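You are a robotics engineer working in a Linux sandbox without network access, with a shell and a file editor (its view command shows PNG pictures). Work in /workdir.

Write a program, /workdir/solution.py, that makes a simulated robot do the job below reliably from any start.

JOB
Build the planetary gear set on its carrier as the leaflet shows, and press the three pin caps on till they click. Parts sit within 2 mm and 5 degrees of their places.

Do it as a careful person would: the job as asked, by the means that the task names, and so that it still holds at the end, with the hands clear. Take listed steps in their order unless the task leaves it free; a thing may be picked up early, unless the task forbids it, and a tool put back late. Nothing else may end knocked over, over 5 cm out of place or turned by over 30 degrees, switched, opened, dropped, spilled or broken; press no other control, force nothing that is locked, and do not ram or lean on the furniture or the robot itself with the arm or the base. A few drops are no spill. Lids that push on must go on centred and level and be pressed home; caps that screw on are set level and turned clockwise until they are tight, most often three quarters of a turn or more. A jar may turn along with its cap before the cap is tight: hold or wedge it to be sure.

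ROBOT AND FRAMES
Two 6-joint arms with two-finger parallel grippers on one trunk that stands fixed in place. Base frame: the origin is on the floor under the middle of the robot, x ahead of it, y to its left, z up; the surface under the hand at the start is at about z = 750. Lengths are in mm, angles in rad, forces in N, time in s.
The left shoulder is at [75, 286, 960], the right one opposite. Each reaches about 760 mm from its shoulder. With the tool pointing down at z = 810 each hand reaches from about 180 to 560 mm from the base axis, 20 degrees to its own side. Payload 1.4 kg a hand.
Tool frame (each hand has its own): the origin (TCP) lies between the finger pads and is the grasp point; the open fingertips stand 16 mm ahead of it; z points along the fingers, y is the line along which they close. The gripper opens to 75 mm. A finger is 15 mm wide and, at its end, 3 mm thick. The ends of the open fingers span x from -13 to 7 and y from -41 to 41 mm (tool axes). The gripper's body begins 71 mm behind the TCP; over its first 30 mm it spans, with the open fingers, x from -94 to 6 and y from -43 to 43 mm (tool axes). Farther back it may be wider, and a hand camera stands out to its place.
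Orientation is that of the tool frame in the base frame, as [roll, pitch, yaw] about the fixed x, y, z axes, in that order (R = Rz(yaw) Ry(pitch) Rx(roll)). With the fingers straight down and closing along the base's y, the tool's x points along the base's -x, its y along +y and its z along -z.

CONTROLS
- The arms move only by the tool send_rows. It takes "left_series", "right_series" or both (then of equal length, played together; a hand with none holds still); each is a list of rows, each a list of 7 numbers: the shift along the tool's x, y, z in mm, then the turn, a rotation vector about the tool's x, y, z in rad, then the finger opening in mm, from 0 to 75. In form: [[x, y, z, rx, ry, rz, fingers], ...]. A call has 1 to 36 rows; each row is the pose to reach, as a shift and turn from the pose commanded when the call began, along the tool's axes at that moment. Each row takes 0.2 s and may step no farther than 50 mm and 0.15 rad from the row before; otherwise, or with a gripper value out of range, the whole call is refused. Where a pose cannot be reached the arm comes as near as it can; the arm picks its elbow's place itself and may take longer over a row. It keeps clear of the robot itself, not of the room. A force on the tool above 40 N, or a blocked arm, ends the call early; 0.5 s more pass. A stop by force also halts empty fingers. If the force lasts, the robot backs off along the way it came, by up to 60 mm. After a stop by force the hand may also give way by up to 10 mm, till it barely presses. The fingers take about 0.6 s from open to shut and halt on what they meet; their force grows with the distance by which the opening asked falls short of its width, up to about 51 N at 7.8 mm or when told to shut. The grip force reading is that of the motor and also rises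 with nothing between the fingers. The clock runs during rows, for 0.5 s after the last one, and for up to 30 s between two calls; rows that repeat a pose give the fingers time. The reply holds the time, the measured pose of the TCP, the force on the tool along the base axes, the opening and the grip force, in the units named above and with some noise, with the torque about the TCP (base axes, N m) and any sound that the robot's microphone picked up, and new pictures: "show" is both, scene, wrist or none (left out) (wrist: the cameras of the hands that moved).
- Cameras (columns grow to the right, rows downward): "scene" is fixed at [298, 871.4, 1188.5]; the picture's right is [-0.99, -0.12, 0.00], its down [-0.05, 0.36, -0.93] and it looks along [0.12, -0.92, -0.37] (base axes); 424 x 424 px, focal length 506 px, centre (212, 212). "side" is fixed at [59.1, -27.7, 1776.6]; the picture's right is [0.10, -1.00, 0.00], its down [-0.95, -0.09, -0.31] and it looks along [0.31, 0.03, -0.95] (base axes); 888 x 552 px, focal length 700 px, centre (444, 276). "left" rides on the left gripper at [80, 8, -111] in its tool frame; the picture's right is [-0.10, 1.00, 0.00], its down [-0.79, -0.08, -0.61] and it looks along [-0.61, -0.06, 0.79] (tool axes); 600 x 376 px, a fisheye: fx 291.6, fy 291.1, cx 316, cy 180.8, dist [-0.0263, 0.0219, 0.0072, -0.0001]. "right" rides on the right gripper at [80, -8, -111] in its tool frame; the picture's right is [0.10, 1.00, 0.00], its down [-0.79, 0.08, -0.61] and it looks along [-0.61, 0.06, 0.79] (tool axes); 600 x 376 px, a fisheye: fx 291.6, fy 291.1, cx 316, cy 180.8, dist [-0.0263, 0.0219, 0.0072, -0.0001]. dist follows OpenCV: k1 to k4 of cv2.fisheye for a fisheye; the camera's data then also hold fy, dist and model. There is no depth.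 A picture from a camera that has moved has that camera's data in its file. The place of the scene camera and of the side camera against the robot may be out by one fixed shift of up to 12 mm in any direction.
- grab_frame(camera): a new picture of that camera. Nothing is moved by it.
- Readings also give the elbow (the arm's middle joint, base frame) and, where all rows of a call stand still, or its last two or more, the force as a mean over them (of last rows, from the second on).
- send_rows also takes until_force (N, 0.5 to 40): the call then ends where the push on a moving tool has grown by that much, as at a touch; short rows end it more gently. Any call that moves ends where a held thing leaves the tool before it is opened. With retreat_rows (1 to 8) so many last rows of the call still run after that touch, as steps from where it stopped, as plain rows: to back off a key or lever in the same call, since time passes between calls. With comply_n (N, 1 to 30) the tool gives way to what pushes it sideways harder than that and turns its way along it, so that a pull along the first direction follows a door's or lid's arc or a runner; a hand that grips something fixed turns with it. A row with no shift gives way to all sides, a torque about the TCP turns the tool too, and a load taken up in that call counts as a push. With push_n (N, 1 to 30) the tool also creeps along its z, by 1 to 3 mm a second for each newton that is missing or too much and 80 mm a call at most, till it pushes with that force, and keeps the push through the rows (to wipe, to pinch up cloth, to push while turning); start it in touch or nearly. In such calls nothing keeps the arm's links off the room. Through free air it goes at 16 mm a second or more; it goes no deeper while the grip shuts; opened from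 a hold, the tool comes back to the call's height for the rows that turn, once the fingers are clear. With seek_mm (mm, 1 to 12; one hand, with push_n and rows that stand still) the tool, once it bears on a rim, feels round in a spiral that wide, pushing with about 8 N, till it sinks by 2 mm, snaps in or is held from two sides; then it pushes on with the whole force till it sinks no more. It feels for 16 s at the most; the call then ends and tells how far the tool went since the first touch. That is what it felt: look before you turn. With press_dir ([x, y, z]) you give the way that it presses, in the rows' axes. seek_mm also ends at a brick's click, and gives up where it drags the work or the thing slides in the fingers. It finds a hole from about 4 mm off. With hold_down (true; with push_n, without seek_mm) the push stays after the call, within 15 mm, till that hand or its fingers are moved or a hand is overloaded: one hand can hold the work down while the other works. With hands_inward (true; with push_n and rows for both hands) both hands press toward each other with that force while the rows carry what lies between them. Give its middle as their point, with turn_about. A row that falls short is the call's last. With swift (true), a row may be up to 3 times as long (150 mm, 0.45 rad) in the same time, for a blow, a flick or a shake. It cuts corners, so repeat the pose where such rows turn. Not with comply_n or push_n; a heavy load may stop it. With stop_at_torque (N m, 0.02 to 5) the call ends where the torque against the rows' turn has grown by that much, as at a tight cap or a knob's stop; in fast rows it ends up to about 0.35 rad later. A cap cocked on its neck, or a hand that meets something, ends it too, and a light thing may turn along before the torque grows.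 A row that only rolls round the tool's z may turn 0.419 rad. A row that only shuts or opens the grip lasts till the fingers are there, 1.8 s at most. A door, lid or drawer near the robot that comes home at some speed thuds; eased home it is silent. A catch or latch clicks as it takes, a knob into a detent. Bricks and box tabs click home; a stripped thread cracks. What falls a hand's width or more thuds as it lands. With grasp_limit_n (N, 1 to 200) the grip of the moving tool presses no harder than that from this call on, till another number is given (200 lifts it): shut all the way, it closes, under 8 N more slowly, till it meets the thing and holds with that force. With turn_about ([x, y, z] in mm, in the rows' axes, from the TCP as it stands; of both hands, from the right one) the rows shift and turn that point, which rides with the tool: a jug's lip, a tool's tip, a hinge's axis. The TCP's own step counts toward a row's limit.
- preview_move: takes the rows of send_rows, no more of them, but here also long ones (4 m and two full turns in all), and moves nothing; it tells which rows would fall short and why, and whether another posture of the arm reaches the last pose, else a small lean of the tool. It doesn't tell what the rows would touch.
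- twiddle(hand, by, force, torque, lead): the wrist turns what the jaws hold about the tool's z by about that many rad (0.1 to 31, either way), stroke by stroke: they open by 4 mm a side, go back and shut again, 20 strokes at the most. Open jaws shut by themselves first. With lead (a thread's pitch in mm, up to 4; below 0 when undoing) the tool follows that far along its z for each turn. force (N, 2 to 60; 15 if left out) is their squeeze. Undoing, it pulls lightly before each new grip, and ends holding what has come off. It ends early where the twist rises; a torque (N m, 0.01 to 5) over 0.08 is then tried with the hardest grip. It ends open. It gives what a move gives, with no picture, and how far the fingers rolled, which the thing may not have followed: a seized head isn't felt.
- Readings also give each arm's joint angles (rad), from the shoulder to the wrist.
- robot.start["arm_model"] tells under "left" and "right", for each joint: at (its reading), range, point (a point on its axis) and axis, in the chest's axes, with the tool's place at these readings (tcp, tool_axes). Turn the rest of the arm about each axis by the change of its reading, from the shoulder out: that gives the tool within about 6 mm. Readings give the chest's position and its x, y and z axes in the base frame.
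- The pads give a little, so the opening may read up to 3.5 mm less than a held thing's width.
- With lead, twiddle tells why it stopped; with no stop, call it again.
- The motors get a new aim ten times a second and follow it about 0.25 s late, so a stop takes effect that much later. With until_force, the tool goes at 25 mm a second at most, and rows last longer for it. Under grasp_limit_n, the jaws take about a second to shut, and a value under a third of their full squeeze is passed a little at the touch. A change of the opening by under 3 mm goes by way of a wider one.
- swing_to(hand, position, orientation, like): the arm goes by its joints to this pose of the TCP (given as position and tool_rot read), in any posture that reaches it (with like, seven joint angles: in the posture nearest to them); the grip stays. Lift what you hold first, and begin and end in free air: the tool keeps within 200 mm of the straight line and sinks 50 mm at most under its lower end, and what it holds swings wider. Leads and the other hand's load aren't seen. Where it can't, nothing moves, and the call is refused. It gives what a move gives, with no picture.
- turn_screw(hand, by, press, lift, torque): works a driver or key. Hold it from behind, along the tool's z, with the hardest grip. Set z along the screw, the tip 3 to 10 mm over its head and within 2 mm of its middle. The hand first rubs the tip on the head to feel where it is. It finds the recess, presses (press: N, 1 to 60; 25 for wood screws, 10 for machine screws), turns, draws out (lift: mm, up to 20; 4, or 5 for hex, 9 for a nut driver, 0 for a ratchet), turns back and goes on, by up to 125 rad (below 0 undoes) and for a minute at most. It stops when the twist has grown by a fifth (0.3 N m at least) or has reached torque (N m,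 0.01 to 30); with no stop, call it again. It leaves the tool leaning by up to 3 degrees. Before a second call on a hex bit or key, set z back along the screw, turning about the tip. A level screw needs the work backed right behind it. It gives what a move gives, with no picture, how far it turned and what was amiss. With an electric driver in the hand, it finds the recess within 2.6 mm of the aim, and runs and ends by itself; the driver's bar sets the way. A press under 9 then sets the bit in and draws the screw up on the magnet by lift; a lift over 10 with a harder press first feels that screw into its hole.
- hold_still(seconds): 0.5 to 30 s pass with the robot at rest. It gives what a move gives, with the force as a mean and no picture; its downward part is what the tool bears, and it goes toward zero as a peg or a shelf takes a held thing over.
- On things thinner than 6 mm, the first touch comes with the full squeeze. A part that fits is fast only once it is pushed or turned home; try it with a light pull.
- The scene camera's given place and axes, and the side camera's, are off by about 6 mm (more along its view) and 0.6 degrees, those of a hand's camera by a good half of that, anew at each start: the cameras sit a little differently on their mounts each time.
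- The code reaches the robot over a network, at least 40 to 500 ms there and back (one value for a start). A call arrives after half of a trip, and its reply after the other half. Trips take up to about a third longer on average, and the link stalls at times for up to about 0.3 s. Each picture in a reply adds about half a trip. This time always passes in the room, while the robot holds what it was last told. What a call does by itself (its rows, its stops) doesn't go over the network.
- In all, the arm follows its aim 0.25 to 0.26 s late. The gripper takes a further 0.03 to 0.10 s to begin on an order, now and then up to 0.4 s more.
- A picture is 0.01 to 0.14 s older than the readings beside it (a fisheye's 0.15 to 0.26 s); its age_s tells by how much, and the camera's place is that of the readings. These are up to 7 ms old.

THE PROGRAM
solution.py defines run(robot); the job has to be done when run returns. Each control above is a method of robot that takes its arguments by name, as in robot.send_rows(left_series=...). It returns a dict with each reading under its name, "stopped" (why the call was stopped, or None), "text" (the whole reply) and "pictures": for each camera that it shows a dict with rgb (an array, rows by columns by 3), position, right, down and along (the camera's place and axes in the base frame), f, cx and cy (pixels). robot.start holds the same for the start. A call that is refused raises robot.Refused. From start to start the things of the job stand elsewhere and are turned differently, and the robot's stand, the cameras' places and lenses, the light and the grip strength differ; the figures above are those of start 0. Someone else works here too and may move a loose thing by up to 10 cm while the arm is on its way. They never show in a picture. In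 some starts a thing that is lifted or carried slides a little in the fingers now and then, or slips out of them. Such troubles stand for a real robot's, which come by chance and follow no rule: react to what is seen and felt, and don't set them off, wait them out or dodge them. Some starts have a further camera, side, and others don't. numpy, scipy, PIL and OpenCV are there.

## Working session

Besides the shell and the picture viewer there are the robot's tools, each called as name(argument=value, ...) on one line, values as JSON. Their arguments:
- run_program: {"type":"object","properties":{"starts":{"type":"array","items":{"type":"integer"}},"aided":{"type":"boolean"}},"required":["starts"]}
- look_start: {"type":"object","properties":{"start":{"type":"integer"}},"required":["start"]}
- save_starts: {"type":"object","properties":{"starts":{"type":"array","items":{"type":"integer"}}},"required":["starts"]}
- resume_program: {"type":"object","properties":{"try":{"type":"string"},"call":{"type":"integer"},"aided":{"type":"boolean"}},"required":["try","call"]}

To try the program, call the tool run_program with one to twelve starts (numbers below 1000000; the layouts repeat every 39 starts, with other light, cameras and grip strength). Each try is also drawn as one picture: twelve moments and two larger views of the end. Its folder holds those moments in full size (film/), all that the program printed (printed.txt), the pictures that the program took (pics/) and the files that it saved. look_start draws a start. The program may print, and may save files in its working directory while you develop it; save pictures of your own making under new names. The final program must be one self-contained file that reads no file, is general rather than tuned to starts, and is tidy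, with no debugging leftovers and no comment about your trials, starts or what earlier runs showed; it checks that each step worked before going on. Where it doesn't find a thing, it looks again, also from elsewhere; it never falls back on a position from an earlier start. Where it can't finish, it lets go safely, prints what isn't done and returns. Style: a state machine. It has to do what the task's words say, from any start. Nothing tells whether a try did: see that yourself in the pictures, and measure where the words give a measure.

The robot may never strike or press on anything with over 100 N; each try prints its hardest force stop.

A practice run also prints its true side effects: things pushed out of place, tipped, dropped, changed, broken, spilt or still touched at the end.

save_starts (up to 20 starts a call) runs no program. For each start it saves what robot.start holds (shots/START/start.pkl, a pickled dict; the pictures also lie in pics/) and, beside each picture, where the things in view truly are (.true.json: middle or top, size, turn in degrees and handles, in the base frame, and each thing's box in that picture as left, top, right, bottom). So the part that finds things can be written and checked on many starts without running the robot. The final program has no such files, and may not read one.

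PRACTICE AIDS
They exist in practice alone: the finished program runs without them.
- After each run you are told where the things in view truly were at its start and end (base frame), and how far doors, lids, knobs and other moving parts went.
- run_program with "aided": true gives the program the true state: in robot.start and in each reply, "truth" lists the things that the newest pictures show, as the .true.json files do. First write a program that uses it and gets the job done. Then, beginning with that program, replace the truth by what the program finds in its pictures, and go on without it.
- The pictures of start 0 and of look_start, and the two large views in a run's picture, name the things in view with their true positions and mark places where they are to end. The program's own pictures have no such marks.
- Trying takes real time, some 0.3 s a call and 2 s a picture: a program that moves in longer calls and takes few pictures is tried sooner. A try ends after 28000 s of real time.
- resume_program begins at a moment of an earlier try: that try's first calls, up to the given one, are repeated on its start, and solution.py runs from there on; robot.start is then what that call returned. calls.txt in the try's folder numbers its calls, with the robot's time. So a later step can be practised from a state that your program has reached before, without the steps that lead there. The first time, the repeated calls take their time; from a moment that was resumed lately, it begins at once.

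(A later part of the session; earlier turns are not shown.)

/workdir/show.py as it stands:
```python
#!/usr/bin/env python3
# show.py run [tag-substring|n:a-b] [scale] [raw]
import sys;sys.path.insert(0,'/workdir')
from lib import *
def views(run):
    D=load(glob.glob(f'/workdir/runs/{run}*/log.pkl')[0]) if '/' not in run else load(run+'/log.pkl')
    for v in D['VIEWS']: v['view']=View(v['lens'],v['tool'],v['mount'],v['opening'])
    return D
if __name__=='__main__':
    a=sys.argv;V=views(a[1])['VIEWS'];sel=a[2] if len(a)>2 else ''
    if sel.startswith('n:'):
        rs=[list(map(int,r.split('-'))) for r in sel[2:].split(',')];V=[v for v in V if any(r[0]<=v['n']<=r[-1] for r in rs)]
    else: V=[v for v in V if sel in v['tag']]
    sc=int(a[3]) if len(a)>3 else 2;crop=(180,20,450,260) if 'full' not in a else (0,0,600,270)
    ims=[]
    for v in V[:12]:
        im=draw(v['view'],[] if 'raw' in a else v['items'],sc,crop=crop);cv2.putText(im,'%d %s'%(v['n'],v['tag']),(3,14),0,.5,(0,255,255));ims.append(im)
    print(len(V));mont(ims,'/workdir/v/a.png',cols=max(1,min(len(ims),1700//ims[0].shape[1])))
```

```bash
cd /workdir && cat runs/013_start0/notes.txt | grep -v -E "settle| lower | press " | cut -c1-170 | head -130; python3 show.py 013 'n:395-470' 2
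```

```text
0 STEP 8 planet [ 219.91 -214.43] right lean 0 pick 30 put 150 costs 0.0 0.9 took 1.3
309 pregrasp planet [-0.64 -0.37  0.27] 0.75 1.0 arm off [ 1.98  1.1  -0.33]
317 gripped 32.4 at [-0.84 -0.73  0.53] moved [-0.35  0.52 -0.13] held [-1.17  0.26 23.52]
319 measure held [ 0.25  0.08 -0.39] [-0.77 -1.38 -0.  ] 0.72 1.00 carrier [-1.44  0.03  0.68] [0.21 0.34 0.32] 0.61 0.50
321 measure held [ 0.06 -0.12 -0.21] [ 0.03 -1.42  0.01] 0.66 1.00 carrier [ 0.56 -0.16  0.47] [ 0.06  0.02 -0.05] 0.63 0.45
321 lead [ 1.41 -0.73  4.14] [ 0.4  -0.73 -0.04]
323 ease [-1.5  -2.85 33.37] [-0.23  0.02 -0.02] lead [2.85 2.18 2.47] lag 3.1 [-0.4 -1.2  0.2]
324 ease [ 0.4  -0.45 28.37] [ 0.17 -0.21 -0.02] lead [ 0.95 -0.22  0.47] lag 5.1 [ 0.8  1.5 -1.1]
325 ease [ 0.2   0.25 23.07] [ 0.37 -0.45  0.04] lead [ 1.15 -0.92 -1.23] lag 6.8 [0.8 0.8 0.9]
326 ease [ 0.7  -0.05 22.87] [ 0.52 -0.53 -0.13] lead [ 0.65 -0.62 -8.03] lag 13.6 [1.3 2.2 2.7]
326 lowered to 19.9 [ 0.52  0.08 19.98] [1.3 2.2 2.7]
327 measure held [-0.04  0.23  0.12] [-1.07  0.54 -0.03] 0.78 1.00 carrier [ 0.22 -0.22 -0.86] [-0.13  0.03 -0.17] 0.60 0.43
329 ease [ 0.46  0.09 24.  ] [ 0.55 -0.38 -0.54] lead [ 0.77 -0.71 -1.29] lag 2.0 [-0.3 -0.7  0.8]
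330 ease [ 3.06 -0.41 24.  ] [ 0.49 -1.07 -0.53] lead [-1.83 -0.21 -8.29] lag 9.0 [1.6 4.7 2.8]
331 ease [ 1.76  1.59 24.1 ] [ 0.91 -1.5  -0.34] lead [ -0.53  -2.21 -15.39] lag 16.1 [2.7 4.1 5.1]
331 lowered to 21.1 [ 1.53  1.74 21.26] [2.7 4.1 5.1]
332 measure held [ 0.02  0.02 -0.18] [-0.1  -0.57  0.01] 0.75 1.00 carrier [-0.12  0.31 -0.05] [-0.12  0.12  0.06] 0.63 0.44
334 ease [-0.51 -1.54 23.7 ] [-0.22  0.01 -0.44] lead [1.75 0.91 0.26] lag 0.9 [-0.6 -1.6  0.4]
335 ease [-0.81 -1.34 11.  ] [-0.02 -0.1  -0.44] lead [2.05 0.71 5.96] lag 0.0 [ 3.2  4.5 -1.6]
336 ease [ 0.39 -2.04  5.6 ] [-0.38 -0.03 -0.5 ] lead [0.85 1.41 4.36] lag 1.6 [ 2.7  5.  -1.1]
337 ease [ 0.19 -0.64  4.7 ] [ 0.13 -0.19 -0.55] lead [ 1.05  0.01 -0.34] lag 6.3 [2.4 4.5 1.1]
338 ease [ 0.39 -0.54  4.9 ] [ 0.47 -0.64 -0.26] lead [ 0.85 -0.09 -5.24] lag 11.2 [2.5 4.9 2.8]
339 ease [ 0.99 -0.94  4.4 ] [-0.04 -0.49 -0.55] lead [ 0.25  0.31 -9.63] lag 15.6 [0.7 1.7 3.7]
340 ease [ 0.69 -0.74  4.4 ] [ 0.43 -0.82 -0.66] lead [  0.55   0.11 -14.03] lag 20.0 [0.6 1.9 5.7]
340 lowered to 1.4 [ 0.66 -0.67  1.45] [0.6 1.9 5.7]
341 measure held [ 0.36 -0.22 -0.07] [0.17 0.01 0.  ] 0.22 1.00 carrier [0.07 0.23 0.13] [ 0.16 -0.04  0.02] 0.57 0.47
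345 STEP 9 planet [ 570.41 -239.79] right lean 20 pick 10 put 90 costs 0.0 0.2 took 0.6
347 pregrasp planet [-0.13 -0.33  0.16] 0.78125 1.0 arm off [2.11 1.91 4.42]
355 gripped 32.4 at [-0.6   0.52  0.45] moved [ 0.02 -0.93 -0.88] held [ 5.69 -0.61 24.4 ]
357 measure held [-1.93 -0.04 -0.48] [ 0.2   0.07 -0.07] 0.53 1.00 carrier [-1.08  1.45  0.27] [ 0.26  0.35 -0.26] 0.70 0.26
359 measure held [-2.01  0.05 -0.44] [ 0.29 -0.12 -0.11] 0.59 1.00 carrier [ 0.05  0.59 -0.05] [ 0.4   0.02 -0.19] 0.65 0.24
359 lead [1.79 1.23 0.63] [ 0.54 -0.68  0.19]
361 ease [ 1.6   0.82 32.47] [ 0.01 -0.29  0.19] lead [ 0.   -0.15  0.85] lag 2.7 [0.6 1.  0.2]
362 ease [-1.7  -2.18 23.27] [-0.28  0.1   0.08] lead [3.3  2.85 3.05] lag 0.5 [-0.7 -1.1 -1.3]
363 ease [ 0.8  -0.58 18.07] [ 0.   -0.29  0.13] lead [0.8  1.25 1.25] lag 2.3 [ 3.3  2.4 -0.9]
364 ease [ 0.5  -0.68  9.27] [ 0.   -0.29  0.13] lead [1.1  1.35 3.05] lag 0.5 [ 0.4  0.1 -0.9]
365 ease [0.5  0.02 5.57] [ 0.12 -0.29  0.13] lead [ 1.1   0.65 -0.25] lag 3.8 [-0.3  0.6 -0.4]
366 ease [1.2  0.02 2.97] [ 0.   -0.29  0.02] lead [ 0.4   0.65 -3.22] lag 6.8 [1.4 1.5 1.1]
367 ease [ 1.3  -0.18  2.67] [ 0.18 -0.4   0.15] lead [ 0.3   0.85 -5.92] lag 9.5 [ 0.  -0.2  2. ]
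368 ease [1.   0.12 2.67] [ 0.18 -0.4   0.15] lead [ 0.6   0.55 -8.92] lag 12.5 [-0.8  0.1  4. ]
368 lowered to -0.3 [ 0.98  0.13 -0.27] [-0.8  0.1  4. ]
369 measure held [-1.5  -0.66  0.63] [-1.29  0.24  0.47] 0.53 1.00 carrier [ 0.52 -0.58  0.21] [-0.11  0.04  0.12] 0.62 0.28
373 STEP 10 ring [418.42 257.27] left lean 0 pick 350 put 290 costs 0.0 0.2 took 1.0
376 pregrasp ring [ 0.9   0.09 -0.16] 0.5909090909090909 0.853448275862069 arm off [ 0.32 -1.1   2.91]
386 gripped 11.0 at [ 2.18 -0.84 -1.08] moved [-1.7   1.48  0.07] held [ 2.41 52.44 19.94]
388 measure held [-3.01 -1.31 -0.43] [ 0.52 -3.02 -0.01] 0.24 0.73 carrier [ 0.61 -0.21  0.75] [ 0.04 -0.01 -0.1 ] 0.44 0.44
390 measure held [-2.59 -1.23 -0.67] [ 0.72 -3.05 -0.01] 0.24 0.73 carrier [0.15 0.76 0.14] [-0.08  0.06  0.13] 0.45 0.43
390 lead [6.22 1.6  7.57] [ 0.06 -1.85 -0.  ]
392 ease [ 0.71  1.34 25.12] [-0.21 -0.25  0.08] lead [ 3.77 -0.1   2.19] lag 5.5 [ 1.4 -2.1 -0.1]
392 lowered to 22.1 [ 0.59  1.25 22.13] [ 1.4 -2.1 -0.1]
393 measure held [-0.61 -0.75  0.16] [-1.16  0.02 -0.06] 0.26 0.73 carrier [ 0.55 -0.04 -0.26] [ 0.06  0.22 -0.1 ] 0.41 0.44
395 ease [-2.76  4.22 18.26] [ 0.15  0.76 -0.31] lead [ 7.24 -2.98  9.17] lag 0.0 [-1.   0.6 -3.7]
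396 ease [-2.46  2.62 11.76] [ 0.1   0.56 -0.2 ] lead [ 6.94 -1.38  8.67] lag 0.5 [ 2.1 -2.2 -4.5]
397 ease [-3.26  2.42  5.66] [ 0.13  0.45 -0.26] lead [ 7.74 -1.18  7.77] lag 1.4 [ 2.9 -1.5 -4.5]
398 ease [-2.06  2.32  3.36] [ 0.03 -0.13 -0.33] lead [ 6.54 -1.08  4.41] lag 4.8 [-3.8  2.4 -2.6]
399 ease [-1.06  2.62  3.26] [ 0.19 -0.07 -0.1 ] lead [ 5.54 -1.38  1.15] lag 8.0 [-2.7  3.4 -0.3]
400 ease [-1.56  2.62  2.86] [ 0.03 -0.13 -0.38] lead [ 6.04 -1.38 -1.7 ] lag 10.9 [-3.   2.5  1.5]
400 lowered to -0.1 [-1.61  2.59 -0.14] [-3.   2.5  1.5]
401 measure held [-0.99 -0.22  0.66] [-1.32  0.13 -0.07] 0.38 0.73 carrier [-0.21 -0.79  0.03] [ 0.11  0.07 -0.28] 0.46 0.37
405 STEP 11 spider [240.45 294.05] left lean 0 pick 0 put 29 costs 0.0 0.8 took 0.8
407 pregrasp spider [-0.84  0.31  2.  ] 0.2781065088757396 1.0 arm off [-0.51  0.13  0.92]
415 gripped 32.9 at [ 1.3  -0.91  0.65] moved [-0.1   0.41 -0.1 ] held [ 1.4   0.95 22.64]
417 measure held [-0.56  0.06 -0.08] [ 1.35 -0.09 -0.04] 0.26 0.88 carrier [ 0.53 -2.18 -0.32] [-0.13 -0.07 -0.51] 0.40 0.37
419 measure held [-0.84 -0.26 -0.2 ] [-0.28  0.53 -0.5 ] 0.35 0.88 carrier [ 0.51  0.29 -0.16] [ 0.08  0.28 -0.14] 0.42 0.34
419 lead [ 0.64 -1.02 -1.29] [0.02 0.13 0.01]
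421 ease [ 2.15 -1.01 29.31] [-0.1  -0.24  0.02] lead [-1.56  0.44 -4.7 ] lag 4.3 [ 1.3 -0.1  1.7]
422 ease [ 2.05 -1.11 29.01] [-0.25 -0.58  0.08] lead [ -1.46   0.54 -11.4 ] lag 11.0 [ 0.5 -0.1  5.3]
422 lowered to 26.0 [ 1.91 -1.22 26.02] [ 0.5 -0.1  5.3]
423 measure held [ 0.01  0.02 -0.09] [-0.33  0.11 -0.25] 0.40 0.88 carrier [ 0.11  0.19 -0.06] [-0.03  0.12 -0.48] 0.43 0.33
425 ease [ 1.87 -2.01 29.64] [-0.17 -0.55  0.18] lead [-1.28  1.43 -4.53] lag 4.9 [-1.1  0.8  2.8]
426 ease [ 2.17 -1.81 29.54] [-0.27 -0.6   0.18] lead [ -1.58   1.23 -11.43] lag 11.8 [ 2.  -1.3  5.3]
426 lowered to 26.5 [ 2.04 -1.9  26.57] [ 2.  -1.3  5.3]
427 measure held [ 0.17 -0.02 -0.16] [-0.21  0.25 -0.02] 0.38 0.88 carrier [ 0.08 -0.27 -0.19] [-0.32  0.12 -0.47] 0.44 0.33
429 ease [ 0.91 -0.09 30.  ] [-0.13 -0.62  0.09] lead [-0.32 -0.49 -4.35] lag 6.4 [-1.2 -0.1  0.8]
430 ease [ 1.81 -0.39 29.5 ] [-0.15 -0.31  0.09] lead [ -1.22  -0.19 -10.85] lag 12.9 [ 1.7 -0.7  5.2]
430 lowered to 26.5 [ 1.68 -0.48 26.52] [ 1.7 -0.7  5.2]
431 measure held [-0.13  0.05  0.12] [ 0.17  0.17 -0.14] 0.42 0.88 carrier [0.27 0.2  0.22] [ 0.16  0.02 -0.07] 0.44 0.33
433 ease [ 2.49 -1.78 29.46] [-0.61 -0.92  0.36] lead [-1.9   1.21 -3.85] lag 3.3 [-1.4  1.   0.6]
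434 ease [ 3.09 -1.68 29.46] [-0.5  -0.62  0.3 ] lead [ -2.5    1.11 -10.85] lag 10.3 [-0.7  0.   3.6]
435 ease [ 2.79 -2.08 29.06] [-0.66 -0.82  0.19] lead [ -2.2    1.51 -17.45] lag 16.9 [1.6 0.3 8.4]
435 lowered to 26.1 [ 2.66 -2.15 26.1 ] [1.6 0.3 8.4]
436 measure held [-0.01  0.01 -0.03] [ 0.02 -0.04 -0.03] 0.42 0.88 carrier [-0.51  0.12 -0.3 ] [ 0.03 -0.12 -0.45] 0.46 0.33
438 ease [ 1.95 -1.53 29.88] [-0.47 -0.47  0.26] lead [-1.36  0.95 -4.72] lag 5.8 [-0.6  0.3  2.5]
439 ease [ 2.05 -1.53 29.88] [-0.48 -0.6   0.15] lead [ -1.46   0.95 -11.72] lag 12.8 [0.6 0.2 5.2]
440 ease [ 1.65 -1.83 29.38] [-0.88 -0.97  0.04] lead [ -1.06   1.25 -18.22] lag 19.3 [-1.4  0.2  7.4]
440 lowered to 26.4 [ 1.52 -1.91 26.43] [-1.4  0.2  7.4]
441 measure held [ 0.12 -0.06 -0.12] [-0.12  0.04  0.02] 0.43 0.88 carrier [-0.25 -0.4  -0.27] [-0.13  0.01 -0.42] 0.44 0.32
443 ease [ 1.43 -1.88 30.46] [-0.02 -0.33  0.08] lead [-0.84  1.31 -4.97] lag 2.5 [ 1.7 -1.2  2.3]
444 ease [ 1.03 -1.78 29.96] [-0.59 -0.91 -0.03] lead [ -0.44   1.21 -11.47] lag 9.0 [-2.3  1.1  4.2]
445 ease [ 1.33 -1.98 29.66] [-0.61 -0.6  -0.14] lead [ -0.74   1.41 -18.17] lag 15.7 [1.5 0.3 9.7]
445 lowered to 26.7 [ 1.2  -2.08 26.69] [1.5 0.3 9.7]
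446 measure held [-0.13  0.04  0.2 ] [ 0.29 -0.    0.01] 0.41 0.88 carrier [0.15 0.1  0.09] [0.25 0.16 0.07] 0.46 0.32
448 ease [ 1.49 -3.08 30.36] [-0.34 -0.64  0.01] lead [-0.89  2.51 -4.59] lag 5.8 [0.  0.2 0.7]
449 ease [ 1.79 -2.68 29.96] [-0.69 -0.86 -0.1 ] lead [ -1.19   2.11 -11.19] lag 12.4 [-0.8  1.1  4.5]
450 ease [ 2.19 -2.48 29.86] [-0.69 -0.86 -0.1 ] lead [ -1.59   1.91 -18.09] lag 19.3 [ 2.1 -0.8  8.1]
451 ease [ 1.39 -3.28 29.16] [-1.08 -1.1  -0.21] lead [ -0.79   2.71 -24.39] lag 25.6 [-3.3  2.7  9.3]
451 lowered to 26.2 [ 1.25 -3.35 26.22] [-3.3  2.7  9.3]
452 measure held [-0.04 -0.   -0.02] [ 0.23 -0.01  0.01] 0.36 0.88 carrier [-0.04  0.23 -0.24] [0.12 0.16 0.24] 0.42 0.32
453 measure held [ 0.08 -0.   -0.09] [-0.25 -0.12 -0.03] 0.35 0.88 carrier [-0.    0.05  0.  ] [0.01 0.02 0.11] 0.45 0.32
457 STEP 12 cap [290.97 128.8 ] left lean 10 pick 320 put 30 costs 0.0 1.9 took 1.1
459 pregrasp cap [ 0.28 -1.07 -0.99] 0.47368421052631576 1.0 arm off [-0.2  -1.23  3.6 ]
467 gripped 14.6 at [-0.2  -0.03 -0.09] moved [-0.1 -0.2  0.1] held [ 0.4  0.2 20.1]
469 measure held [ 0.59 -1.39  0.26] [-0.29  0.26  0.05] 0.35 0.45 carrier [ 1.44 -0.48 -0.54] [-0.32 -0.83 -0.47] 0.45 0.28
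471 measure held [-0.02  0.09  0.02] [ 0.04 -0.09 -0.01] 0.44 0.42 carrier [ 0.6  -0.31 -0.22] [-0.12 -0.26 -0.25] 0.48 0.27
471 lead [ 0.28  0.68 -2.04] [-0.08  0.12  0.  ]
473 ease [-0.56 -0.33 10.2 ] [-0.15 -0.31  0.17] lead [ 0.82  0.87 -3.12] lag 4.5 [-0.8 -0.1  1.1]
474 ease [-0.16 -0.33  5.5 ] [-0.18 -0.26  0.11] lead [ 0.42  0.87 -5.42] lag 6.8 [1.  0.9 3.2]
475 ease [-0.26 -0.53  5.  ] [-0.13 -0.36 -0.06] lead [  0.52   1.07 -10.42] lag 11.8 [-1.4  0.5  4.5]
475 lowered to 2.0 [-0.29 -0.55  2.01] [-1.4  0.5  4.5]
488 measure held [ 2.09 -0.13 -0.54] [ 0.   -0.65  0.  ] 0.65 0.45 carrier [-0.6  -0.86 -1.37] [-0.06  0.36  0.09] 0.42 0.25
492 STEP 13 cap [ 395.73 -154.55] right lean 10 pick 20 put 340 costs 0.0 1.4 took 0.7
495 pregrasp cap [ 0.7   0.79 -0.87] 0.8157894736842105 1.0 arm off [1.66 2.61 5.49]
505 gripped 14.6 at [0.78 0.4  0.04] moved [-0.48 -0.41 -1.2 ] held [ 1.49 -0.08 20.06]
507 measure held [-1.05 -1.03  0.13] [ 0.11  0.37 -0.02] 0.38 0.42 carrier [0.21 0.43 0.71] [-0.23 -0.29 -0.22] 0.56 0.28
509 measure held [-1.4  0.1  0.3] [-0.1   0.27  0.02] 0.62 0.42 carrier [ 0.64 -0.25  0.87] [-0.19 -0.03  0.01] 0.44 0.25
509 lead [ 3.34 -0.34 -1.39] [-0.07 -0.23 -0.01]
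511 ease [ 3.04  1.36 10.04] [ 0.41 -0.26 -0.04] lead [-0.55 -1.65 -2.53] lag 0.8 [1.6 1.8 1.2]
512 ease [3.34 1.26 9.54] [ 0.72 -0.55 -0.02] lead [-0.85 -1.55 -9.03] lag 7.3 [-0.4 -0.2  2.4]
513 ease [3.64 0.76 9.14] [ 0.86 -0.66 -0.1 ] lead [ -1.15  -1.05 -15.63] lag 13.9 [-1.6 -1.8  4.9]
513 lowered to 6.1 [3.6  0.79 6.38] [-1.6 -1.8  4.9]
514 measure held [-0.11 -0.06  0.2 ] [-0.01  0.03  0.  ] 0.59 0.45 carrier [-0.67  0.68 -0.52] [ 0.21 -0.01  0.09] 0.47 0.26
516 ease [ 2.26 -0.48  8.36] [-0.1  -0.08 -0.19] lead [ 0.21  0.19 -3.21] lag 4.0 [1.4 0.5 1.6]
517 ease [ 1.96 -0.38  3.56] [ 0.01 -0.11 -0.17] lead [ 0.51  0.09 -5.41] lag 6.2 [ 0.3 -0.2  1.7]
518 ease [ 1.86 -0.08  3.56] [ 0.01 -0.11 -0.05] lead [ 0.61 -0.21 -8.97] lag 9.8 [1.4 1.4 3.7]
519 ease [ 2.16 -0.48  3.16] [ 0.29 -0.33  0.18] lead [  0.31   0.19 -12.14] lag 12.9 [-1.2 -2.6  3.4]
520 ease [ 1.96 -0.28  3.36] [ 0.29 -0.33  0.18] lead [  0.51  -0.01 -15.5 ] lag 16.3 [1.1 1.7 5.6]
520 lowered to 0.4 [ 1.96 -0.26  0.44] [1.1 1.7 5.6]
533 measure held [2.89 0.91 0.04] [-0.35 -0.01  0.06] 0.35 0.53 carrier [-0.63  0.69 -1.23] [ 0.39  0.22 -0.31] 0.44 0.25
537 no route 14
16
```

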